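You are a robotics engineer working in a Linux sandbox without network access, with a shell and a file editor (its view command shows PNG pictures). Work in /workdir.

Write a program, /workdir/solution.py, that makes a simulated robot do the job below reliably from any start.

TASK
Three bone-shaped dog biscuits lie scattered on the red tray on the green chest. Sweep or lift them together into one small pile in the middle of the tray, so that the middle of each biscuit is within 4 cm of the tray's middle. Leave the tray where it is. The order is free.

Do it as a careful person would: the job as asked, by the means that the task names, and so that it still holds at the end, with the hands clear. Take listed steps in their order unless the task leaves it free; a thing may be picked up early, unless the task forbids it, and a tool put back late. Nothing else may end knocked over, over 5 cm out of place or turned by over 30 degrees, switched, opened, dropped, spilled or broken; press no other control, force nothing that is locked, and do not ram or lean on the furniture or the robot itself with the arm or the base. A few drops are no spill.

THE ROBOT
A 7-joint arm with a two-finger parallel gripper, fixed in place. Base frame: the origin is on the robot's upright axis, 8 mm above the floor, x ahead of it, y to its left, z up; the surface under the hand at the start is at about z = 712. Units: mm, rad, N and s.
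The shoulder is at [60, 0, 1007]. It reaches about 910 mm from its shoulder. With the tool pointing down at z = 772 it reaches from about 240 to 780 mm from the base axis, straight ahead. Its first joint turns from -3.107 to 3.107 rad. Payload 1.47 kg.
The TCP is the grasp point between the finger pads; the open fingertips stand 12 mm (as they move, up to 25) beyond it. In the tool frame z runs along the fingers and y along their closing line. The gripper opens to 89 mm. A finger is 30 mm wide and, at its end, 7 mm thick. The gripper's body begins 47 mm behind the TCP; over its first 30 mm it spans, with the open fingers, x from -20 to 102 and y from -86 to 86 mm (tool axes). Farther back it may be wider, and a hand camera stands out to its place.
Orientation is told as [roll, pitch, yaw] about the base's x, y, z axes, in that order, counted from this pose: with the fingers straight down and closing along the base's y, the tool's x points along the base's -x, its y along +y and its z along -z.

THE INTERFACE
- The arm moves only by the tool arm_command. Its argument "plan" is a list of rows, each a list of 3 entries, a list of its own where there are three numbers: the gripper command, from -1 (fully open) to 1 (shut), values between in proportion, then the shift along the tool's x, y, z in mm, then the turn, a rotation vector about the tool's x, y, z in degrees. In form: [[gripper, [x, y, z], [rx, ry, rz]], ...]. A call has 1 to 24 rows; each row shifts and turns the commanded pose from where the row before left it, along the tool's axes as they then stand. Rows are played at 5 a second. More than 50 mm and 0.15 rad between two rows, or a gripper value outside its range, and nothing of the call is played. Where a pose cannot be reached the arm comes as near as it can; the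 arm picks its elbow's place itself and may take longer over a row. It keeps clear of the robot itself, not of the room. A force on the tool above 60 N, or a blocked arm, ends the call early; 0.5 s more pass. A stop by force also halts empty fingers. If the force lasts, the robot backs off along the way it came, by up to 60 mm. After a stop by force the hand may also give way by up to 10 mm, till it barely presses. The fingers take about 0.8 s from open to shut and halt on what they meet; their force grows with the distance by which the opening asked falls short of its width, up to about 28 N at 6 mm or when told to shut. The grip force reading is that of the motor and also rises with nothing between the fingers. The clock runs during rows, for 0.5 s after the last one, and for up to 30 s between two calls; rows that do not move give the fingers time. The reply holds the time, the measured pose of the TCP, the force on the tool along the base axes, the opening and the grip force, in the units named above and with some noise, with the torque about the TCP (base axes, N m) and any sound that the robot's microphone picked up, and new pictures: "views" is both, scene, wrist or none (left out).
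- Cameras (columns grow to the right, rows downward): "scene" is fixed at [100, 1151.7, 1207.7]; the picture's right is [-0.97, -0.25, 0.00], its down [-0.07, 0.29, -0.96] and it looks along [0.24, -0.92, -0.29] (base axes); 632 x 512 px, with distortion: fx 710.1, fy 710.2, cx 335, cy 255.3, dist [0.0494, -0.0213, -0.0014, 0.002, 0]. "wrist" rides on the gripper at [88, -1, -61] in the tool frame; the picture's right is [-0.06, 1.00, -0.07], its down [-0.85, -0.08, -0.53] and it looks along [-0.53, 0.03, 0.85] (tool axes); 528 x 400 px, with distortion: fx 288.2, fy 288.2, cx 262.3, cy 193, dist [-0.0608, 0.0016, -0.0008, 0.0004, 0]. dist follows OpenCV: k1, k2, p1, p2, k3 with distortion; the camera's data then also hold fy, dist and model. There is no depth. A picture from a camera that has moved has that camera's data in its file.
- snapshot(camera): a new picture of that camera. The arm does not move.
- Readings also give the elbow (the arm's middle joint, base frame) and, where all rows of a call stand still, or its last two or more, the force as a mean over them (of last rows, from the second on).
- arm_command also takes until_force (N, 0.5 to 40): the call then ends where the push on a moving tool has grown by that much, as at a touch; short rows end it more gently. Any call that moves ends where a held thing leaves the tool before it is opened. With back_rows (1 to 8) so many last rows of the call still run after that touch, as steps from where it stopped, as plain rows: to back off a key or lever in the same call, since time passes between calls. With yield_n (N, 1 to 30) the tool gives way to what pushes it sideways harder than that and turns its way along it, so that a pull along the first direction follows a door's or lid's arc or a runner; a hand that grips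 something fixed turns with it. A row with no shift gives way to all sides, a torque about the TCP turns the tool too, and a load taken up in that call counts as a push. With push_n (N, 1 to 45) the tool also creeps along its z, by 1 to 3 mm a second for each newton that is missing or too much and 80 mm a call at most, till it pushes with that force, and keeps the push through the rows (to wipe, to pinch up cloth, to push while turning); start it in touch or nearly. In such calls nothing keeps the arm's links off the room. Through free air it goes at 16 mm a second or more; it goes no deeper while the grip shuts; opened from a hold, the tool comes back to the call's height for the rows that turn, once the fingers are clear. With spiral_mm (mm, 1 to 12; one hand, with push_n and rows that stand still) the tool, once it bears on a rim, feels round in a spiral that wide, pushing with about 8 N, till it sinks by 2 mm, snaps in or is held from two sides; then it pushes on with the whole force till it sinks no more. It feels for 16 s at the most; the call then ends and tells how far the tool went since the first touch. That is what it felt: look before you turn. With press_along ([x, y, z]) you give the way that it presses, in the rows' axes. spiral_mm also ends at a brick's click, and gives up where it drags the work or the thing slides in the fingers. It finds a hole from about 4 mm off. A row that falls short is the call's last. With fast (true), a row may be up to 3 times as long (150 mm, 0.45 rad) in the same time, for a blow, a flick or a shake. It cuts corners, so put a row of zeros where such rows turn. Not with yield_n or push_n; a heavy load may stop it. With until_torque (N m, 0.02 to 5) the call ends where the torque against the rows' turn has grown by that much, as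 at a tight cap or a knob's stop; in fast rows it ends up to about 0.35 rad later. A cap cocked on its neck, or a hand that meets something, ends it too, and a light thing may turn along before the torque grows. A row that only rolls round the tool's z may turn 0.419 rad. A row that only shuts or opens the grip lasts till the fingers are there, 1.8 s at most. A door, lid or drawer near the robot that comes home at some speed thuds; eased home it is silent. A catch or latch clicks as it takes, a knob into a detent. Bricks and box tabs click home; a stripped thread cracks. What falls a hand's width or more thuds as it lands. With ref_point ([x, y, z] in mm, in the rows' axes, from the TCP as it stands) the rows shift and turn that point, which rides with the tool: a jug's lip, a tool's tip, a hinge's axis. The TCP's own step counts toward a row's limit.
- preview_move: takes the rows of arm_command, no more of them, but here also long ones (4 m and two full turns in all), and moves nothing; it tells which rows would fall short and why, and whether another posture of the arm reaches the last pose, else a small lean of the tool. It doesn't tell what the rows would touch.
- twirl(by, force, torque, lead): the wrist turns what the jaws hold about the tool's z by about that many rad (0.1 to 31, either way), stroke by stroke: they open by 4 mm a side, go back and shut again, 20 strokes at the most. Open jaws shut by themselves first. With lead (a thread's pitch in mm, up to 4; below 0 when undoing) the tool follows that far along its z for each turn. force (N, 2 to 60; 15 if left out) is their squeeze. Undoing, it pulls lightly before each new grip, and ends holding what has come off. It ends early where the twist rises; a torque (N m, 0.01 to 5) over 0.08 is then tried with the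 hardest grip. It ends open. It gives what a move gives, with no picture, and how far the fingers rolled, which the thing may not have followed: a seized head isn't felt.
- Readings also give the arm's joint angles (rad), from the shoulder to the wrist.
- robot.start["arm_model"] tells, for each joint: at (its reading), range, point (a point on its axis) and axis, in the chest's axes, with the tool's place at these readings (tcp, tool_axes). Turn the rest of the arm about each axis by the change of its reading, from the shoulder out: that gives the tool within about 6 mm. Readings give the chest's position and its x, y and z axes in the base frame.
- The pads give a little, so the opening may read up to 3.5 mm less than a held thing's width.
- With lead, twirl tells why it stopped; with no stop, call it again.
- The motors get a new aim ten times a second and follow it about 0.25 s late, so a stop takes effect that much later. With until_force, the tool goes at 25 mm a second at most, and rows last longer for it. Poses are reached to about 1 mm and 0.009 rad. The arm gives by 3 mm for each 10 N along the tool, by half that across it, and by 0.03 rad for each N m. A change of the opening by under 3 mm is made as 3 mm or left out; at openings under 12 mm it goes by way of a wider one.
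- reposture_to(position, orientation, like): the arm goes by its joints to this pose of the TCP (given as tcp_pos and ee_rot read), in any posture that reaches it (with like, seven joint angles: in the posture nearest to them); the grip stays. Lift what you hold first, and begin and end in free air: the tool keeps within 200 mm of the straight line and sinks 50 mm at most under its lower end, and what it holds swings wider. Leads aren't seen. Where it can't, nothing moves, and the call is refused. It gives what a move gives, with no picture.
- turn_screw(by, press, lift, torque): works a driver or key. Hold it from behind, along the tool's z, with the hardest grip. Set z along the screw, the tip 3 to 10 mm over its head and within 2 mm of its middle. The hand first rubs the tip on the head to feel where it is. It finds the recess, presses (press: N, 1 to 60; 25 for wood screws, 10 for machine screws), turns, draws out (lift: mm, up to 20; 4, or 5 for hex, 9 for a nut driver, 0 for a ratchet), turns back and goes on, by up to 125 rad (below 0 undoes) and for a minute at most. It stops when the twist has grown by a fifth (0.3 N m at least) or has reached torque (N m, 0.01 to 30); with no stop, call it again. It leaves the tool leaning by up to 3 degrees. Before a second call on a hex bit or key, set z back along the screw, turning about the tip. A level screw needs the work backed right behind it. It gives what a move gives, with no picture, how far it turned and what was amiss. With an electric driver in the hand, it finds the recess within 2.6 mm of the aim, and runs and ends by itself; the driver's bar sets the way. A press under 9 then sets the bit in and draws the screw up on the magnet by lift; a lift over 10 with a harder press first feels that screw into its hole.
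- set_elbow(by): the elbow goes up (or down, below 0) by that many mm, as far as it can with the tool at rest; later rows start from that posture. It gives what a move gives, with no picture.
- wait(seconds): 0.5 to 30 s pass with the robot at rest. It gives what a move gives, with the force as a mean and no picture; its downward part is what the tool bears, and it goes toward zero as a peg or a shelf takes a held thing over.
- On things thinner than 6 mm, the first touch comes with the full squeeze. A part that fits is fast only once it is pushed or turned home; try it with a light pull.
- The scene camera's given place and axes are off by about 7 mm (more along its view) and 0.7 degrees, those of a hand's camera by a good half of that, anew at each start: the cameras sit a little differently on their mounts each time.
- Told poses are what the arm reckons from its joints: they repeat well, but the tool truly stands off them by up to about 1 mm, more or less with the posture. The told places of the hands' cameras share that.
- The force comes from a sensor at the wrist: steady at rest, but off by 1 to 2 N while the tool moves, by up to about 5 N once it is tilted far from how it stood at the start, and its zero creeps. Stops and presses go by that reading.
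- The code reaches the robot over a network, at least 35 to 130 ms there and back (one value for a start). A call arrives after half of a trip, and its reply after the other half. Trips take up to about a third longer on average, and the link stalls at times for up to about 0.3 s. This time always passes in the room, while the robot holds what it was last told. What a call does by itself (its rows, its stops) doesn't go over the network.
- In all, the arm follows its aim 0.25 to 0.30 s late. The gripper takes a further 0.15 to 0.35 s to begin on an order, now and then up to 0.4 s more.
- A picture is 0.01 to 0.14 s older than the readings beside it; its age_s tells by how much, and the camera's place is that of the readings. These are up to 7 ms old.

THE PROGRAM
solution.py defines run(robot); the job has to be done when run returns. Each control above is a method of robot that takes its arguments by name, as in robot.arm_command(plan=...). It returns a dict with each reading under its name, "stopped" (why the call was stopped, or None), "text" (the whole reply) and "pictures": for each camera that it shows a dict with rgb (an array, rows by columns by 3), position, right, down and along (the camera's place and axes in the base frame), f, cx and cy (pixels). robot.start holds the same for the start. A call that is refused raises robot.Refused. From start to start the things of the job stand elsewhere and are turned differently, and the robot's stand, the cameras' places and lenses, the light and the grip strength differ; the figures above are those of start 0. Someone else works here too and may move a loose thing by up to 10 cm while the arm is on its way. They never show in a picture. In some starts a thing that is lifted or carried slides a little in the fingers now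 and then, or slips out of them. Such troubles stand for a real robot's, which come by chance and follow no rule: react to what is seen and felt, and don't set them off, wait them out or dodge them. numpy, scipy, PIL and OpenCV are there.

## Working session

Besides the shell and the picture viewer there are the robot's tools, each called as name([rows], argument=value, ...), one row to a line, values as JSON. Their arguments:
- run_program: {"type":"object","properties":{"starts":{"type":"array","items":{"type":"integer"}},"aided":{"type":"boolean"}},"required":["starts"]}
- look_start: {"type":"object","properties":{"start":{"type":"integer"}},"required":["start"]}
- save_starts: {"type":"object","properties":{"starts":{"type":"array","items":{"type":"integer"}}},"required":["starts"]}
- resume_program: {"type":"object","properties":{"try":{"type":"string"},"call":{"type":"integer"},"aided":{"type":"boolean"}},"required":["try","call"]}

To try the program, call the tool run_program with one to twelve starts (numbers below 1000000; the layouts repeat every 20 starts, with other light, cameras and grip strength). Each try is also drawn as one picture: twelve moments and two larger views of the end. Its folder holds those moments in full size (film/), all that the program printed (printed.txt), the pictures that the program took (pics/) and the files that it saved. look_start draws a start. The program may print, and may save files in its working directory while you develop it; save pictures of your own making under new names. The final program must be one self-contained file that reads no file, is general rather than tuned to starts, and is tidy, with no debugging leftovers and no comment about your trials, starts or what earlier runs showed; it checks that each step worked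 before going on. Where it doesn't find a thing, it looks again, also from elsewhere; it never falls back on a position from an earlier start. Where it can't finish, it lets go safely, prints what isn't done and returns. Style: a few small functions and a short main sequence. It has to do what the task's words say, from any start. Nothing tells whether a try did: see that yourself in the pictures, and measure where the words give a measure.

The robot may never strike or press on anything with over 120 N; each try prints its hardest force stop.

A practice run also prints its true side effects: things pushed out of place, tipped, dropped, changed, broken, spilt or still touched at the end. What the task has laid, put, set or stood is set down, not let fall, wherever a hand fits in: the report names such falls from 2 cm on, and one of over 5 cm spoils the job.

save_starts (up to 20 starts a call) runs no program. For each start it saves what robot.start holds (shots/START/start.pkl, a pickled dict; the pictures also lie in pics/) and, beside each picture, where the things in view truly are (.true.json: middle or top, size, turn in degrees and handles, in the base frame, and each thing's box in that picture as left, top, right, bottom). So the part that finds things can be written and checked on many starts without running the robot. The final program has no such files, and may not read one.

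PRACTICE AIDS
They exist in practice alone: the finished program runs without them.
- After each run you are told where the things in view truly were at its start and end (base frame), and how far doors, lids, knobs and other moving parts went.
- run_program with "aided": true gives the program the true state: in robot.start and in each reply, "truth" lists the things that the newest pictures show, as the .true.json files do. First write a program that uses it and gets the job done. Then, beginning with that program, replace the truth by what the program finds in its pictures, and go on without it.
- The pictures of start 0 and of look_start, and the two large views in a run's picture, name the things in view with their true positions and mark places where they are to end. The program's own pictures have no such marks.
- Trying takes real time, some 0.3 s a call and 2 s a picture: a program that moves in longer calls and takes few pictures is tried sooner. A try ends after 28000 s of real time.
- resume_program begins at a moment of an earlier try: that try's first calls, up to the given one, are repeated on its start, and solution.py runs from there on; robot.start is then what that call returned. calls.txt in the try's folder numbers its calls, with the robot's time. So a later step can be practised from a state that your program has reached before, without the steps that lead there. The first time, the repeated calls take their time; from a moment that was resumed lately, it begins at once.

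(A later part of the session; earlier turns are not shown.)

run_program(starts=[5000,5001,5002,5003,5004,5005,5006,5007,5008,5009])

```text
start 5000: the program ran to its end; ended at 144 s after 73 calls; force stops 0; side effects: none; picture: runs/014_start5000/film.png
truly, at the start (base frame, mm): dog biscuit middle [426.0, 164.0, 723.0], turned 92.0 degrees; red lid top [489.0, 46.0, 717.0], turned 92.0 degrees; dog biscuit middle [542.0, -72.0, 723.0], turned 92.0 degrees; dog biscuit middle [556.0, 158.0, 723.0], turned 92.0 degrees; red box lid middle [489.0, 46.0, 737.0], turned 92.0 degrees
truly, at the end (base frame, mm): dog biscuit middle [465.0, 46.0, 723.0], turned 95.0 degrees; red lid top [490.0, 46.0, 717.0], turned 92.0 degrees; dog biscuit middle [491.0, 44.0, 723.0], turned 95.0 degrees; dog biscuit middle [518.0, 44.0, 723.0], turned 95.0 degrees; red box lid middle [490.0, 46.0, 737.0], turned 92.0 degrees
truly, parts that move: shoe polisher brush turns from 0 (shut) to 360 (open) degrees: 0 at the start, 0 to 0 on the way, 0 at the end; shoe polisher power switch turns from -7 (shut) to 7 (open) degrees: -7 at the start, -7 to -7 on the way, -7 at the end; shoe chest top drawer slides from 0 (shut) to 320 (open) mm: 0 at the start, 0 to 0 on the way, 0 at the end
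Done: the biscuits lie [26, 28, 2] mm from the tray's middle.

start 5001: the program ran to its end; ended at 147 s after 73 calls; force stops 0; side effects: none; picture: runs/014_start5001/film.png
truly, at the start (base frame, mm): dog biscuit middle [453.0, 299.0, 722.0], turned 130.0 degrees; red lid top [577.0, 246.0, 716.0], turned 130.0 degrees; dog biscuit middle [692.0, 187.0, 722.0], turned 130.0 degrees; dog biscuit middle [559.0, 375.0, 722.0], turned 130.0 degrees; shoe polisher power switch middle [355.0, 556.0, 866.0], turned to -7.0 degrees (shut -7.0, open 7.0); shoe polisher brush middle [451.0, 473.0, 811.0], turned to -0.0 degrees (shut 0.0, open 360.0); shoe polisher middle [370.0, 569.0, 786.0], turned -50.0 degrees; polish brush middle [201.0, 521.0, 727.0], turned 174.0 degrees; polish tin lid middle [99.0, 623.0, 727.0], turned 130.0 degrees
truly, at the end (base frame, mm): dog biscuit middle [559.0, 228.0, 722.0], turned 130.0 degrees; red lid top [577.0, 246.0, 716.0], turned 130.0 degrees; dog biscuit middle [578.0, 246.0, 722.0], turned 130.0 degrees; dog biscuit middle [599.0, 264.0, 722.0], turned 130.0 degrees; red box lid middle [577.0, 246.0, 736.0], turned 130.0 degrees
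truly, parts that move: shoe polisher power switch turns from -7 (shut) to 7 (open) degrees: -7 at the start, -7 to -7 on the way, -7 at the end; shoe polisher brush turns from 0 (shut) to 360 (open) degrees: -0 at the start, -0 to -0 on the way, 0 at the end
Done: the biscuits lie [26, 28, 1] mm from the tray's middle.

start 5002: the program ran to its end; ended at 148 s after 73 calls; force stops 0; side effects: none; picture: runs/014_start5002/film.png
truly, at the start (base frame, mm): dog biscuit middle [499.0, 152.0, 734.0], turned 70.0 degrees; red lid top [515.0, 18.0, 728.0], turned 70.0 degrees; dog biscuit middle [521.0, -112.0, 734.0], turned 70.0 degrees; dog biscuit middle [618.0, 98.0, 734.0], turned 70.0 degrees
truly, at the end (base frame, mm): dog biscuit middle [491.0, 24.0, 734.0], turned 70.0 degrees; red lid top [515.0, 18.0, 728.0], turned 70.0 degrees; dog biscuit middle [517.0, 19.0, 734.0], turned 70.0 degrees; dog biscuit middle [540.0, 6.0, 734.0], turned 70.0 degrees; red box lid middle [515.0, 18.0, 748.0], turned 70.0 degrees
truly, parts that move: shoe polisher brush turns from 0 (shut) to 360 (open) degrees: 0 at the start, 0 to 0 on the way, 0 at the end; shoe polisher power switch turns from -7 (shut) to 7 (open) degrees: -7 at the start, -7 to -7 on the way, -7 at the end
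Done: the biscuits lie [26, 28, 1] mm from the tray's middle.

start 5003: the program ran to its end; ended at 149 s after 73 calls; force stops 0; side effects: none; picture: runs/014_start5003/film.png
truly, at the start (base frame, mm): dog biscuit middle [508.0, 193.0, 724.0], turned 86.0 degrees; red lid top [560.0, 70.0, 718.0], turned 86.0 degrees; dog biscuit middle [603.0, -53.0, 724.0], turned 86.0 degrees; dog biscuit middle [637.0, 175.0, 724.0], turned 86.0 degrees; red box lid middle [560.0, 70.0, 738.0], turned 86.0 degrees
truly, at the end (base frame, mm): dog biscuit middle [535.0, 70.0, 724.0], turned 85.0 degrees; red lid top [560.0, 70.0, 718.0], turned 86.0 degrees; dog biscuit middle [561.0, 68.0, 724.0], turned 85.0 degrees; dog biscuit middle [587.0, 68.0, 724.0], turned 85.0 degrees; red box lid middle [560.0, 70.0, 738.0], turned 86.0 degrees
truly, parts that move: shoe polisher brush turns from 0 (shut) to 360 (open) degrees: 0 at the start, 0 to 0 on the way, 0 at the end; shoe polisher power switch turns from -7 (shut) to 7 (open) degrees: -7 at the start, -7 to -7 on the way, -7 at the end; shoe chest top drawer slides from 0 (shut) to 320 (open) mm: 0 at the start, 0 to 0 on the way, 0 at the end
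Done: the biscuits lie [26, 26, 4] mm from the tray's middle.

start 5004: the program ran to its end; ended at 143 s after 72 calls; force stops 0; side effects: none; picture: runs/014_start5004/film.png
truly, at the start (base frame, mm): dog biscuit middle [488.0, 260.0, 734.0], turned 91.0 degrees; red lid top [550.0, 141.0, 728.0], turned 91.0 degrees; dog biscuit middle [601.0, 21.0, 734.0], turned 91.0 degrees; dog biscuit middle [618.0, 251.0, 734.0], turned 91.0 degrees; red box lid middle [550.0, 141.0, 748.0], turned 91.0 degrees; shoe polisher brush middle [627.0, 357.0, 823.0], turned to -0.0 degrees (shut 0.0, open 360.0); shoe polisher power switch middle [606.0, 481.0, 878.0], turned to -7.0 degrees (shut -7.0, open 7.0); shoe polisher middle [626.0, 482.0, 798.0], turned -89.0 degrees
truly, at the end (base frame, mm): dog biscuit middle [526.0, 140.0, 734.0], turned 90.0 degrees; red lid top [550.0, 141.0, 728.0], turned 91.0 degrees; dog biscuit middle [551.0, 140.0, 734.0], turned 90.0 degrees; dog biscuit middle [576.0, 140.0, 734.0], turned 90.0 degrees; red box lid middle [550.0, 141.0, 748.0], turned 91.0 degrees; shoe polisher brush middle [627.0, 357.0, 823.0], turned to -0.0 degrees (shut 0.0, open 360.0)
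truly, parts that move: shoe polisher brush turns from 0 (shut) to 360 (open) degrees: -0 at the start, -0 to -0 on the way, -0 at the end; shoe polisher power switch turns from -7 (shut) to 7 (open) degrees: -7 at the start, -7 to -7 on the way, -7 at the end; shoe chest top drawer slides from 0 (shut) to 320 (open) mm: 0 at the start, 0 to 0 on the way, 0 at the end
Done: the biscuits lie [26, 26, 3] mm from the tray's middle.

start 5005: the program ran to its end; ended at 142 s after 72 calls; force stops 0; side effects: none; picture: runs/014_start5005/film.png
truly, at the start (base frame, mm): dog biscuit middle [394.0, 246.0, 735.0], turned 91.0 degrees; red lid top [457.0, 127.0, 729.0], turned 91.0 degrees; dog biscuit middle [509.0, 8.0, 735.0], turned 91.0 degrees; dog biscuit middle [524.0, 239.0, 735.0], turned 91.0 degrees; shoe polisher brush middle [578.0, 385.0, 824.0], turned to -0.0 degrees (shut 0.0, open 360.0); shoe polisher power switch middle [556.0, 509.0, 879.0], turned to -7.0 degrees (shut -7.0, open 7.0); shoe polisher middle [575.0, 510.0, 799.0], turned -89.0 degrees; red box lid middle [457.0, 127.0, 749.0], turned 91.0 degrees; polish brush middle [397.0, 550.0, 740.0], turned 107.0 degrees; polish tin lid middle [365.0, 661.0, 740.0], turned 139.0 degrees; brown polish tin middle [365.0, 661.0, 734.0], turned 139.0 degrees; shoe polisher plug middle [765.0, 574.0, 864.0], turned -89.0 degrees; shoe polisher cord middle [716.0, 547.0, 754.0]
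truly, at the end (base frame, mm): dog biscuit middle [433.0, 122.0, 735.0], turned 90.0 degrees; red lid top [457.0, 127.0, 729.0], turned 91.0 degrees; dog biscuit middle [460.0, 130.0, 735.0], turned 90.0 degrees; dog biscuit middle [486.0, 125.0, 735.0], turned 90.0 degrees; red box lid middle [457.0, 127.0, 749.0], turned 91.0 degrees
truly, parts that move: shoe polisher brush turns from 0 (shut) to 360 (open) degrees: -0 at the start, -0 to -0 on the way, 0 at the end; shoe polisher power switch turns from -7 (shut) to 7 (open) degrees: -7 at the start, -7 to -7 on the way, -7 at the end; shoe chest top drawer slides from 0 (shut) to 320 (open) mm: 0 at the start, 0 to 0 on the way, 0 at the end
Done: the biscuits lie [26, 2, 31] mm from the tray's middle.

start 5006: the program ran to its end; ended at 144 s after 73 calls; force stops 0; side effects: none; picture: runs/014_start5006/film.png
truly, at the start (base frame, mm): dog biscuit middle [491.0, 177.0, 721.0], turned 79.0 degrees; red lid top [527.0, 48.0, 715.0], turned 79.0 degrees; dog biscuit middle [553.0, -80.0, 721.0], turned 79.0 degrees; dog biscuit middle [617.0, 142.0, 721.0], turned 79.0 degrees; red box lid middle [527.0, 48.0, 735.0], turned 79.0 degrees; shoe polisher brush middle [624.0, 333.0, 810.0], turned to 0.0 degrees (shut 0.0, open 360.0); shoe polisher power switch middle [614.0, 460.0, 866.0], turned to -7.0 degrees (shut -7.0, open 7.0); polish brush middle [465.0, 411.0, 726.0], turned 117.0 degrees; shoe polisher middle [633.0, 458.0, 785.0], turned -94.0 degrees
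truly, at the end (base frame, mm): dog biscuit middle [503.0, 53.0, 721.0], turned 80.0 degrees; red lid top [527.0, 48.0, 715.0], turned 79.0 degrees; dog biscuit middle [528.0, 46.0, 721.0], turned 80.0 degrees; dog biscuit middle [554.0, 42.0, 721.0], turned 80.0 degrees; red box lid middle [527.0, 48.0, 735.0], turned 79.0 degrees
truly, parts that move: shoe polisher brush turns from 0 (shut) to 360 (open) degrees: 0 at the start, 0 to 0 on the way, 0 at the end; shoe polisher power switch turns from -7 (shut) to 7 (open) degrees: -7 at the start, -7 to -7 on the way, -7 at the end
Done: the biscuits lie [27, 26, 2] mm from the tray's middle.

start 5007: the program ran to its end; ended at 147 s after 72 calls; force stops 0; side effects: none; picture: runs/014_start5007/film.png
truly, at the start (base frame, mm): dog biscuit middle [459.0, 253.0, 736.0], turned 87.0 degrees; red lid top [514.0, 131.0, 730.0], turned 87.0 degrees; dog biscuit middle [558.0, 9.0, 736.0], turned 87.0 degrees; dog biscuit middle [589.0, 238.0, 736.0], turned 87.0 degrees; polish brush middle [449.0, 494.0, 741.0], turned 115.0 degrees; red box lid middle [514.0, 131.0, 750.0], turned 87.0 degrees; shoe polisher brush middle [604.0, 350.0, 825.0], turned to -0.0 degrees (shut 0.0, open 360.0); shoe polisher power switch middle [590.0, 476.0, 881.0], turned to -7.0 degrees (shut -7.0, open 7.0); shoe polisher middle [609.0, 475.0, 800.0], turned -93.0 degrees
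truly, at the end (base frame, mm): dog biscuit middle [488.0, 128.0, 736.0], turned 85.0 degrees; red lid top [514.0, 131.0, 730.0], turned 87.0 degrees; dog biscuit middle [515.0, 135.0, 736.0], turned 85.0 degrees; dog biscuit middle [540.0, 125.0, 736.0], turned 85.0 degrees; red box lid middle [514.0, 131.0, 750.0], turned 87.0 degrees
truly, parts that move: shoe polisher brush turns from 0 (shut) to 360 (open) degrees: -0 at the start, -0 to -0 on the way, 0 at the end; shoe polisher power switch turns from -7 (shut) to 7 (open) degrees: -7 at the start, -7 to -7 on the way, -7 at the end
Done: the biscuits lie [27, 4, 28] mm from the tray's middle.

start 5008: the program ran to its end; ended at 146 s after 73 calls; force stops 0; side effects: none; picture: runs/014_start5008/film.png
truly, at the start (base frame, mm): dog biscuit middle [385.0, 242.0, 733.0], turned 101.0 degrees; red lid top [466.0, 135.0, 727.0], turned 101.0 degrees; dog biscuit middle [537.0, 26.0, 733.0], turned 101.0 degrees; dog biscuit middle [514.0, 256.0, 733.0], turned 101.0 degrees; shoe polisher brush middle [504.0, 479.0, 822.0], turned to 0.0 degrees (shut 0.0, open 360.0); red box lid middle [466.0, 135.0, 747.0], turned 101.0 degrees; shoe polisher middle [490.0, 604.0, 797.0], turned -84.0 degrees; polish brush middle [295.0, 558.0, 738.0], turned 146.0 degrees
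truly, at the end (base frame, mm): dog biscuit middle [440.0, 127.0, 733.0], turned 100.0 degrees; red lid top [466.0, 135.0, 727.0], turned 101.0 degrees; dog biscuit middle [464.0, 134.0, 733.0], turned 100.0 degrees; dog biscuit middle [489.0, 136.0, 733.0], turned 100.0 degrees; red box lid middle [466.0, 135.0, 747.0], turned 101.0 degrees
truly, parts that move: shoe polisher brush turns from 0 (shut) to 360 (open) degrees: 0 at the start, 0 to 0 on the way, 0 at the end; shoe polisher power switch turns from -7 (shut) to 7 (open) degrees: -7 at the start, -7 to -7 on the way, -7 at the end; shoe chest top drawer slides from 0 (shut) to 320 (open) mm: 0 at the start, 0 to 0 on the way, 0 at the end
Done: the biscuits lie [28, 24, 4] mm from the tray's middle.

start 5009: the program ran to its end; ended at 146 s after 73 calls; force stops 0; side effects: none; picture: runs/014_start5009/film.png
truly, at the start (base frame, mm): dog biscuit middle [429.0, 219.0, 728.0], turned 87.0 degrees; red lid top [482.0, 96.0, 722.0], turned 87.0 degrees; dog biscuit middle [525.0, -27.0, 728.0], turned 87.0 degrees; dog biscuit middle [559.0, 202.0, 728.0], turned 87.0 degrees; red box lid middle [482.0, 96.0, 742.0], turned 87.0 degrees; shoe polisher brush middle [604.0, 344.0, 817.0], turned to -0.0 degrees (shut 0.0, open 360.0)
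truly, at the end (base frame, mm): dog biscuit middle [458.0, 93.0, 728.0], turned 85.0 degrees; red lid top [482.0, 96.0, 722.0], turned 87.0 degrees; dog biscuit middle [485.0, 100.0, 728.0], turned 85.0 degrees; dog biscuit middle [511.0, 90.0, 728.0], turned 85.0 degrees; red box lid middle [482.0, 96.0, 742.0], turned 87.0 degrees
truly, parts that move: shoe polisher brush turns from 0 (shut) to 360 (open) degrees: -0 at the start, -0 to 0.1 on the way, 0.1 at the end; shoe chest top drawer slides from 0 (shut) to 320 (open) mm: 0 at the start, 0 to 0 on the way, 0 at the end
Done: the biscuits lie [27, 29, 3] mm from the tray's middle.
```

run_program(starts=[5010,5011,5012,5013,5014,5015,5016,5017,5018,5019])

```text
start 5010: the program ran to its end; ended at 147 s after 73 calls; force stops 0; side effects: none; picture: runs/015_start5010/film.png
truly, at the start (base frame, mm): dog biscuit middle [415.0, 201.0, 729.0], turned 84.0 degrees; red lid top [462.0, 75.0, 723.0], turned 84.0 degrees; dog biscuit middle [499.0, -49.0, 729.0], turned 84.0 degrees; dog biscuit middle [543.0, 177.0, 729.0], turned 84.0 degrees; polish brush middle [424.0, 483.0, 734.0], turned 50.0 degrees; shoe polisher brush middle [608.0, 316.0, 818.0], turned to -0.0 degrees (shut 0.0, open 360.0); shoe polisher power switch middle [601.0, 442.0, 874.0], turned to -7.0 degrees (shut -7.0, open 7.0); red box lid middle [462.0, 75.0, 743.0], turned 84.0 degrees; shoe polisher middle [621.0, 440.0, 793.0], turned -96.0 degrees; polish tin lid middle [444.0, 595.0, 735.0], turned 70.0 degrees; brown polish tin middle [444.0, 595.0, 728.0], turned 70.0 degrees
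truly, at the end (base frame, mm): dog biscuit middle [438.0, 75.0, 729.0], turned 85.0 degrees; red lid top [462.0, 75.0, 723.0], turned 84.0 degrees; dog biscuit middle [465.0, 75.0, 729.0], turned 85.0 degrees; dog biscuit middle [490.0, 69.0, 729.0], turned 85.0 degrees; red box lid middle [462.0, 75.0, 743.0], turned 84.0 degrees
truly, parts that move: shoe polisher brush turns from 0 (shut) to 360 (open) degrees: -0 at the start, -0 to -0 on the way, 0 at the end; shoe polisher power switch turns from -7 (shut) to 7 (open) degrees: -7 at the start, -7 to -7 on the way, -7 at the end
Done: the biscuits lie [25, 28, 5] mm from the tray's middle.

start 5011: the program ran to its end; ended at 150 s after 73 calls; force stops 0; side effects: none; picture: runs/015_start5011/film.png
truly, at the start (base frame, mm): dog biscuit middle [559.0, 215.0, 727.0], turned 89.0 degrees; red lid top [617.0, 94.0, 721.0], turned 89.0 degrees; dog biscuit middle [665.0, -27.0, 727.0], turned 89.0 degrees; dog biscuit middle [688.0, 203.0, 727.0], turned 89.0 degrees; red box lid middle [617.0, 94.0, 741.0], turned 89.0 degrees
truly, at the end (base frame, mm): dog biscuit middle [593.0, 91.0, 727.0], turned 90.0 degrees; red lid top [618.0, 94.0, 721.0], turned 89.0 degrees; dog biscuit middle [619.0, 95.0, 727.0], turned 90.0 degrees; dog biscuit middle [645.0, 90.0, 727.0], turned 90.0 degrees; red box lid middle [618.0, 94.0, 741.0], turned 89.0 degrees
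truly, parts that move: shoe polisher brush turns from 0 (shut) to 360 (open) degrees: -0 at the start, -0 to -0 on the way, 0 at the end; shoe polisher power switch turns from -7 (shut) to 7 (open) degrees: -7 at the start, -7 to -7 on the way, -7 at the end; shoe chest top drawer slides from 0 (shut) to 320 (open) mm: 0 at the start, 0 to 0 on the way, 0 at the end
Done: the biscuits lie [27, 28, 1] mm from the tray's middle.

start 5012: the program ran to its end; ended at 145 s after 73 calls; force stops 0; side effects: none; picture: runs/015_start5012/film.png
truly, at the start (base frame, mm): dog biscuit middle [443.0, 253.0, 725.0], turned 84.0 degrees; red lid top [490.0, 127.0, 719.0], turned 84.0 degrees; dog biscuit middle [527.0, 3.0, 725.0], turned 84.0 degrees; dog biscuit middle [571.0, 229.0, 725.0], turned 84.0 degrees; polish brush middle [396.0, 514.0, 730.0], turned 145.0 degrees; shoe polisher brush middle [592.0, 334.0, 814.0], turned to -0.0 degrees (shut 0.0, open 360.0); shoe polisher middle [605.0, 458.0, 789.0], turned -96.0 degrees; polish tin lid middle [445.0, 695.0, 730.0], turned 112.0 degrees; brown polish tin middle [445.0, 695.0, 724.0], turned 112.0 degrees; red box lid middle [490.0, 127.0, 739.0], turned 84.0 degrees; old bus pass middle [616.0, 602.0, 715.0], turned 98.0 degrees
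truly, at the end (base frame, mm): dog biscuit middle [465.0, 128.0, 725.0], turned 85.0 degrees; red lid top [491.0, 127.0, 719.0], turned 84.0 degrees; dog biscuit middle [490.0, 127.0, 725.0], turned 85.0 degrees; dog biscuit middle [515.0, 122.0, 725.0], turned 85.0 degrees; red box lid middle [491.0, 127.0, 739.0], turned 84.0 degrees
truly, parts that move: shoe polisher brush turns from 0 (shut) to 360 (open) degrees: -0 at the start, -0 to -0 on the way, 0 at the end; shoe polisher power switch turns from -7 (shut) to 7 (open) degrees: -7 at the start, -7 to -7 on the way, -7 at the end; shoe chest top drawer slides from 0 (shut) to 320 (open) mm: 0 at the start, 0 to 0 on the way, 0 at the end
Done: the biscuits lie [27, 24, 4] mm from the tray's middle.

start 5013: the program ran to its end; ended at 143 s after 73 calls; force stops 0; side effects: none; picture: runs/015_start5013/film.png
truly, at the start (base frame, mm): dog biscuit middle [444.0, 182.0, 726.0], turned 99.0 degrees; red lid top [523.0, 74.0, 720.0], turned 99.0 degrees; dog biscuit middle [592.0, -36.0, 726.0], turned 99.0 degrees; dog biscuit middle [574.0, 194.0, 726.0], turned 99.0 degrees; red box lid middle [523.0, 74.0, 740.0], turned 99.0 degrees
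truly, at the end (base frame, mm): dog biscuit middle [498.0, 68.0, 726.0], turned 100.0 degrees; red lid top [523.0, 74.0, 720.0], turned 99.0 degrees; dog biscuit middle [523.0, 75.0, 726.0], turned 100.0 degrees; dog biscuit middle [549.0, 75.0, 726.0], turned 100.0 degrees; red box lid middle [523.0, 74.0, 740.0], turned 99.0 degrees
truly, parts that move: shoe polisher brush turns from 0 (shut) to 360 (open) degrees: 0 at the start, 0 to 0 on the way, 0 at the end; shoe polisher power switch turns from -7 (shut) to 7 (open) degrees: -7 at the start, -7 to -7 on the way, -7 at the end; shoe chest top drawer slides from 0 (shut) to 320 (open) mm: 0 at the start, 0 to 0 on the way, 0 at the end
Done: the biscuits lie [28, 27, 5] mm from the tray's middle.

start 5014: the program ran to its end; ended at 146 s after 73 calls; force stops 0; side effects: none; picture: runs/015_start5014/film.png
truly, at the start (base frame, mm): dog biscuit middle [452.0, 321.0, 725.0], turned 92.0 degrees; red lid top [517.0, 204.0, 719.0], turned 92.0 degrees; dog biscuit middle [571.0, 86.0, 725.0], turned 92.0 degrees; dog biscuit middle [582.0, 316.0, 725.0], turned 92.0 degrees; shoe polisher brush middle [531.0, 459.0, 814.0], turned to -0.0 degrees (shut 0.0, open 360.0); red box lid middle [517.0, 204.0, 739.0], turned 92.0 degrees; shoe polisher power switch middle [506.0, 584.0, 869.0], turned to -7.0 degrees (shut -7.0, open 7.0); polish brush middle [347.0, 609.0, 730.0], turned 107.0 degrees; shoe polisher middle [526.0, 584.0, 789.0], turned -88.0 degrees
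truly, at the end (base frame, mm): dog biscuit middle [492.0, 199.0, 725.0], turned 90.0 degrees; red lid top [517.0, 204.0, 719.0], turned 92.0 degrees; dog biscuit middle [519.0, 203.0, 725.0], turned 90.0 degrees; dog biscuit middle [546.0, 203.0, 725.0], turned 90.0 degrees; red box lid middle [517.0, 204.0, 739.0], turned 92.0 degrees
truly, parts that move: shoe polisher brush turns from 0 (shut) to 360 (open) degrees: -0 at the start, -0 to -0 on the way, 0 at the end; shoe polisher power switch turns from -7 (shut) to 7 (open) degrees: -7 at the start, -7 to -7 on the way, -7 at the end
Done: the biscuits lie [26, 29, 3] mm from the tray's middle.

start 5015: the program ran to its end; ended at 149 s after 73 calls; force stops 0; side effects: none; picture: runs/015_start5015/film.png
truly, at the start (base frame, mm): dog biscuit middle [501.0, 237.0, 727.0], turned 89.0 degrees; red lid top [559.0, 116.0, 721.0], turned 89.0 degrees; dog biscuit middle [607.0, -5.0, 727.0], turned 89.0 degrees; dog biscuit middle [631.0, 225.0, 727.0], turned 89.0 degrees; red box lid middle [559.0, 116.0, 741.0], turned 89.0 degrees; shoe polisher brush middle [598.0, 370.0, 816.0], turned to -0.0 degrees (shut 0.0, open 360.0)
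truly, at the end (base frame, mm): dog biscuit middle [535.0, 115.0, 727.0], turned 89.0 degrees; red lid top [559.0, 116.0, 721.0], turned 89.0 degrees; dog biscuit middle [562.0, 116.0, 727.0], turned 89.0 degrees; dog biscuit middle [589.0, 113.0, 727.0], turned 89.0 degrees; red box lid middle [559.0, 116.0, 741.0], turned 89.0 degrees
truly, parts that move: shoe polisher brush turns from 0 (shut) to 360 (open) degrees: -0 at the start, -0 to -0 on the way, 0 at the end; shoe polisher power switch turns from -7 (shut) to 7 (open) degrees: -7 at the start, -7 to -7 on the way, -7 at the end; shoe chest top drawer slides from 0 (shut) to 320 (open) mm: 0 at the start, 0 to 0 on the way, 0 at the end
Done: the biscuits lie [26, 29, 3] mm from the tray's middle.

start 5016: the program ran to its end; ended at 141 s after 73 calls; force stops 0; side effects: none; picture: runs/015_start5016/film.png
truly, at the start (base frame, mm): dog biscuit middle [499.0, 266.0, 730.0], turned 96.0 degrees; red lid top [571.0, 153.0, 724.0], turned 96.0 degrees; dog biscuit middle [634.0, 39.0, 730.0], turned 96.0 degrees; dog biscuit middle [629.0, 270.0, 730.0], turned 96.0 degrees; shoe polisher power switch middle [558.0, 534.0, 875.0], turned to -7.0 degrees (shut -7.0, open 7.0); shoe polisher brush middle [591.0, 412.0, 819.0], turned to -0.0 degrees (shut 0.0, open 360.0); polish brush middle [444.0, 498.0, 735.0], turned 88.0 degrees; shoe polisher middle [577.0, 536.0, 794.0], turned -84.0 degrees; red box lid middle [571.0, 153.0, 744.0], turned 96.0 degrees; polish tin lid middle [381.0, 673.0, 735.0], turned 48.0 degrees; brown polish tin middle [381.0, 673.0, 729.0], turned 48.0 degrees
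truly, at the end (base frame, mm): dog biscuit middle [548.0, 150.0, 730.0], turned 95.0 degrees; red lid top [572.0, 153.0, 724.0], turned 96.0 degrees; dog biscuit middle [573.0, 155.0, 730.0], turned 95.0 degrees; dog biscuit middle [599.0, 154.0, 730.0], turned 95.0 degrees; red box lid middle [572.0, 153.0, 744.0], turned 96.0 degrees
truly, parts that move: shoe polisher power switch turns from -7 (shut) to 7 (open) degrees: -7 at the start, -7 to -7 on the way, -7 at the end; shoe polisher brush turns from 0 (shut) to 360 (open) degrees: -0 at the start, -0 to -0 on the way, 0 at the end; shoe chest top drawer slides from 0 (shut) to 320 (open) mm: 0 at the start, 0 to 0 on the way, 0 at the end
Done: the biscuits lie [26, 26, 2] mm from the tray's middle.

start 5017: the program ran to its end; ended at 144 s after 73 calls; force stops 0; side effects: none; picture: runs/015_start5017/film.png
truly, at the start (base frame, mm): dog biscuit middle [479.0, 155.0, 729.0], turned 89.0 degrees; red lid top [538.0, 34.0, 723.0], turned 89.0 degrees; dog biscuit middle [586.0, -87.0, 729.0], turned 89.0 degrees; dog biscuit middle [609.0, 143.0, 729.0], turned 89.0 degrees; shoe polisher brush middle [636.0, 351.0, 818.0], turned to 0.0 degrees (shut 0.0, open 360.0); shoe polisher power switch middle [622.0, 477.0, 874.0], turned to -7.0 degrees (shut -7.0, open 7.0); polish brush middle [428.0, 469.0, 734.0], turned 86.0 degrees; shoe polisher middle [642.0, 476.0, 793.0], turned -93.0 degrees; red box lid middle [538.0, 34.0, 743.0], turned 89.0 degrees; polish tin lid middle [459.0, 594.0, 734.0], turned 108.0 degrees; brown polish tin middle [459.0, 594.0, 728.0], turned 108.0 degrees
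truly, at the end (base frame, mm): dog biscuit middle [513.0, 34.0, 729.0], turned 90.0 degrees; red lid top [538.0, 34.0, 723.0], turned 89.0 degrees; dog biscuit middle [539.0, 32.0, 729.0], turned 90.0 degrees; dog biscuit middle [565.0, 31.0, 729.0], turned 90.0 degrees; red box lid middle [538.0, 34.0, 743.0], turned 89.0 degrees
truly, parts that move: shoe polisher brush turns from 0 (shut) to 360 (open) degrees: 0 at the start, 0 to 0 on the way, 0 at the end; shoe polisher power switch turns from -7 (shut) to 7 (open) degrees: -7 at the start, -7 to -7 on the way, -7 at the end
Done: the biscuits lie [26, 26, 2] mm from the tray's middle.

start 5018: the program ran to its end; ended at 146 s after 73 calls; force stops 0; side effects: none; picture: runs/015_start5018/film.png
truly, at the start (base frame, mm): dog biscuit middle [470.0, 292.0, 730.0], turned 90.0 degrees; red lid top [529.0, 172.0, 724.0], turned 90.0 degrees; dog biscuit middle [579.0, 52.0, 730.0], turned 90.0 degrees; dog biscuit middle [600.0, 281.0, 730.0], turned 90.0 degrees; red box lid middle [529.0, 172.0, 744.0], turned 90.0 degrees; shoe polisher brush middle [569.0, 427.0, 819.0], turned to -0.0 degrees (shut 0.0, open 360.0)
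truly, at the end (base frame, mm): dog biscuit middle [504.0, 167.0, 730.0], turned 85.0 degrees; red lid top [529.0, 172.0, 724.0], turned 90.0 degrees; dog biscuit middle [531.0, 174.0, 730.0], turned 85.0 degrees; dog biscuit middle [556.0, 171.0, 730.0], turned 85.0 degrees; red box lid middle [529.0, 172.0, 744.0], turned 90.0 degrees
truly, parts that move: shoe polisher brush turns from 0 (shut) to 360 (open) degrees: -0 at the start, -0 to -0 on the way, 0 at the end; shoe polisher power switch turns from -7 (shut) to 7 (open) degrees: -7 at the start, -7 to -7 on the way, -7 at the end; shoe chest top drawer slides from 0 (shut) to 320 (open) mm: 0 at the start, 0 to 0 on the way, 0 at the end
Done: the biscuits lie [27, 1, 26] mm from the tray's middle.

start 5019: the program ran to its end; ended at 142 s after 72 calls; force stops 0; side effects: none; picture: runs/015_start5019/film.png
truly, at the start (base frame, mm): dog biscuit middle [488.0, 292.0, 739.0], turned 96.0 degrees; red lid top [560.0, 179.0, 733.0], turned 96.0 degrees; dog biscuit middle [623.0, 65.0, 739.0], turned 96.0 degrees; dog biscuit middle [618.0, 296.0, 739.0], turned 96.0 degrees; red box lid middle [560.0, 179.0, 753.0], turned 96.0 degrees; shoe polisher brush middle [582.0, 438.0, 828.0], turned to -0.0 degrees (shut 0.0, open 360.0); shoe polisher middle [569.0, 562.0, 803.0], turned -84.0 degrees
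truly, at the end (base frame, mm): dog biscuit middle [537.0, 173.0, 739.0], turned 95.0 degrees; red lid top [561.0, 179.0, 733.0], turned 96.0 degrees; dog biscuit middle [563.0, 181.0, 739.0], turned 95.0 degrees; dog biscuit middle [591.0, 180.0, 739.0], turned 95.0 degrees; red box lid middle [561.0, 179.0, 753.0], turned 96.0 degrees
truly, parts that move: shoe polisher brush turns from 0 (shut) to 360 (open) degrees: -0 at the start, -0 to -0 on the way, -0 at the end; shoe polisher power switch turns from -7 (shut) to 7 (open) degrees: -7 at the start, -7 to -7 on the way, -7 at the end; shoe chest top drawer slides from 0 (shut) to 320 (open) mm: 0 at the start, 0 to 0 on the way, 0 at the end
Done: the biscuits lie [26, 4, 31] mm from the tray's middle.
```

View /workdir/runs/014_start5009/film.png

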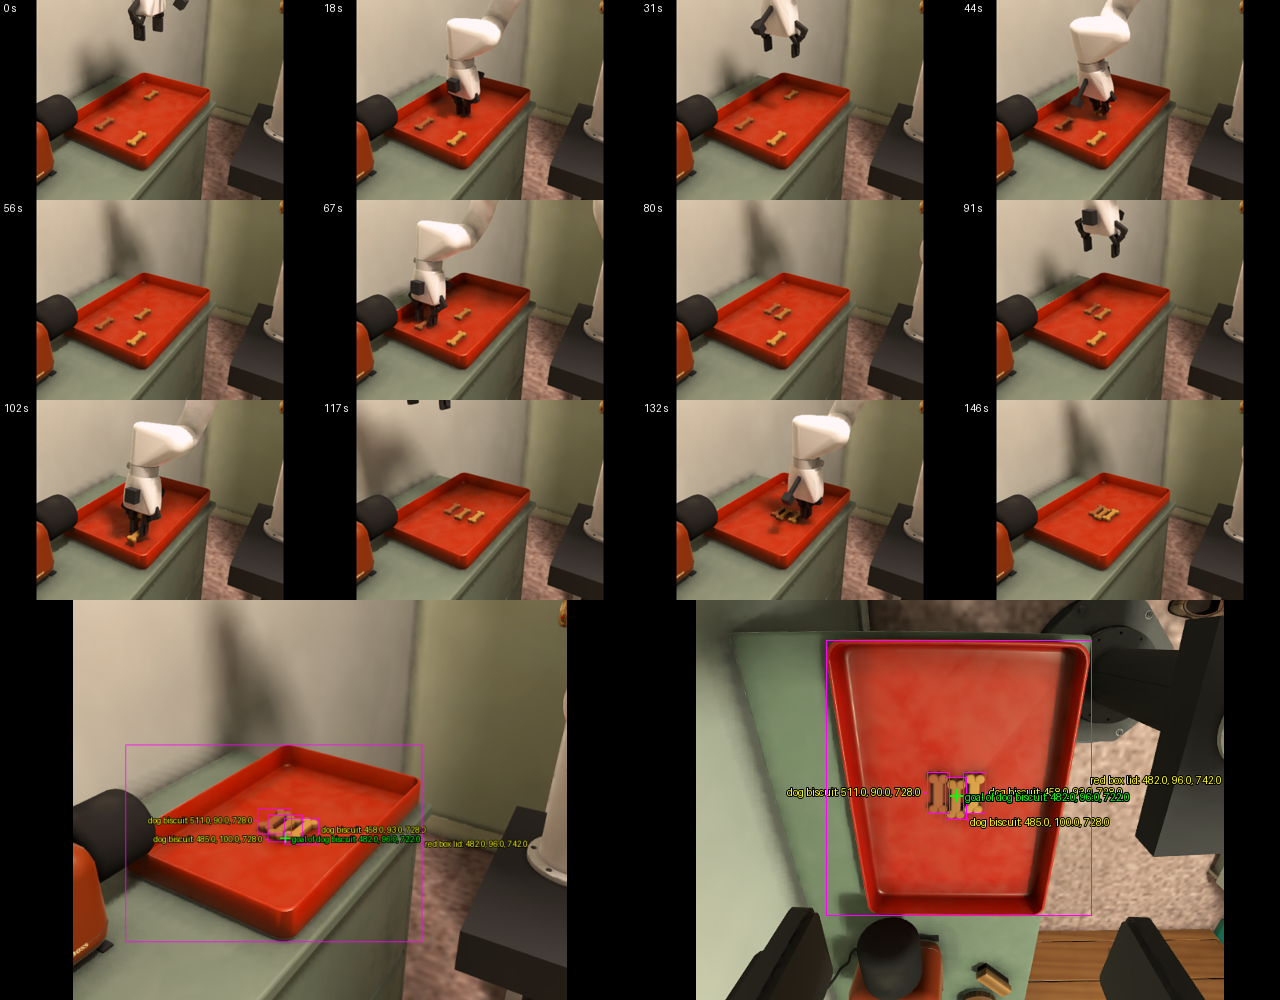

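```bash
cd /workdir && python - <<'EOF'
import numpy as np
# start: tray at start, tray at end, biscuits at end (from the run reports)
R = {
5000:((489,46),(490,46),[(465,46),(491,44),(518,44)]),
5001:((577,246),(577,246),[(559,228),(578,246),(599,264)]),
5002:((515,18),(515,18),[(491,24),(517,19),(540,6)]),
5003:((560,70),(560,70),[(535,70),(561,68),(587,68)]),
5004:((550,141),(550,141),[(526,140),(551,140),(576,140)]),
5005:((457,127),(457,127),[(433,122),(460,130),(486,125)]),
5006:((527,48),(527,48),[(503,53),(528,46),(554,42)]),
5007:((514,131),(514,131),[(488,128),(515,135),(540,125)]),
5008:((466,135),(466,135),[(440,127),(464,134),(489,136)]),
5009:((482,96),(482,96),[(458,93),(485,100),(511,90)]),
5010:((462,75),(462,75),[(438,75),(465,75),(490,69)]),
5011:((617,94),(618,94),[(593,91),(619,95),(645,90)]),
5012:((490,127),(491,127),[(465,128),(490,127),(515,122)]),
5013:((523,74),(523,74),[(498,68),(523,75),(549,75)]),
5014:((517,204),(517,204),[(492,199),(519,203),(546,203)]),
5015:((559,116),(559,116),[(535,115),(562,116),(589,113)]),
5016:((571,153),(572,153),[(548,150),(573,155),(599,154)]),
5017:((538,34),(538,34),[(513,34),(539,32),(565,31)]),
5018:((529,172),(529,172),[(504,167),(531,174),(556,171)]),
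5019:((560,179),(561,179),[(537,173),(563,181),(591,180)]),
}
w=[];t=[]
for s,(a,b,c) in R.items():
    d=np.linalg.norm(np.array(c)-b,axis=1); w.append(d.max()); t.append(np.linalg.norm(np.subtract(a,b)))
print("worst biscuit per try:",np.round(w,1)); print("max",max(w),"tray moved max",max(t),"in",sum(x>0 for x in t),"tries")
EOF
cmp solution.py dev/main.py && echo "solution.py is the clean file"; ls runs/015_start5019; sed -n 1,30p runs/015_start5019/calls.txt | cut -c1-170
```

```text
worst biscuit per try: [28.1 28.4 27.7 27.1 26.  29.1 27.7 26.7 27.2 29.6 28.6 27.3 26.  26.
 29.  30.1 27.  27.2 27.  30. ]
max 30.14962686336267 tray moved max 1.0 in 5 tries
solution.py is the clean file
calls.txt
film
film.png
pics
printed.txt
solution.py
1 2.5 s reposture_to
2 3.2 s arm_command
3 7.2 s reposture_to
4 8.0 s arm_command
5 10.9 s arm_command
6 16.4 s arm_command
7 17.7 s arm_command
8 20.1 s reposture_to
9 22.6 s arm_command
10 26.4 s reposture_to
11 27.2 s arm_command
12 29.4 s reposture_to
13 31.4 s arm_command
14 32.2 s arm_command
15 35.2 s arm_command
16 37.1 s arm_command
17 38.7 s arm_command
18 39.7 s arm_command
19 42.2 s arm_command
20 44.6 s arm_command
21 45.9 s arm_command
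22 47.1 s arm_command
23 48.7 s reposture_to
24 50.5 s arm_command
25 54.3 s reposture_to
26 55.1 s arm_command
27 57.0 s reposture_to
28 58.9 s arm_command
29 59.7 s arm_command
30 62.7 s arm_command
```

View /workdir/runs/015_start5019/film.png

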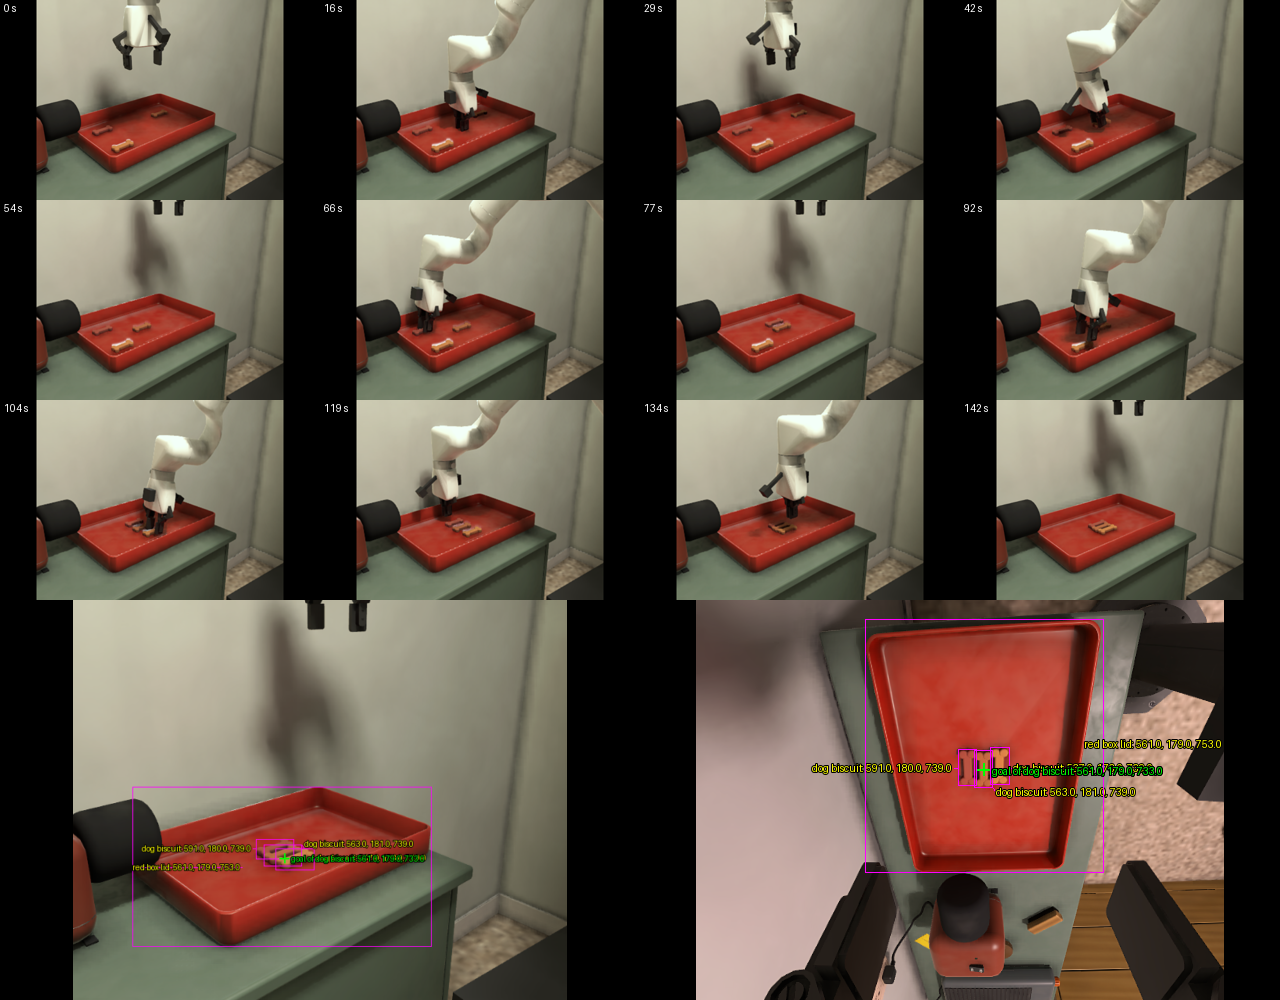

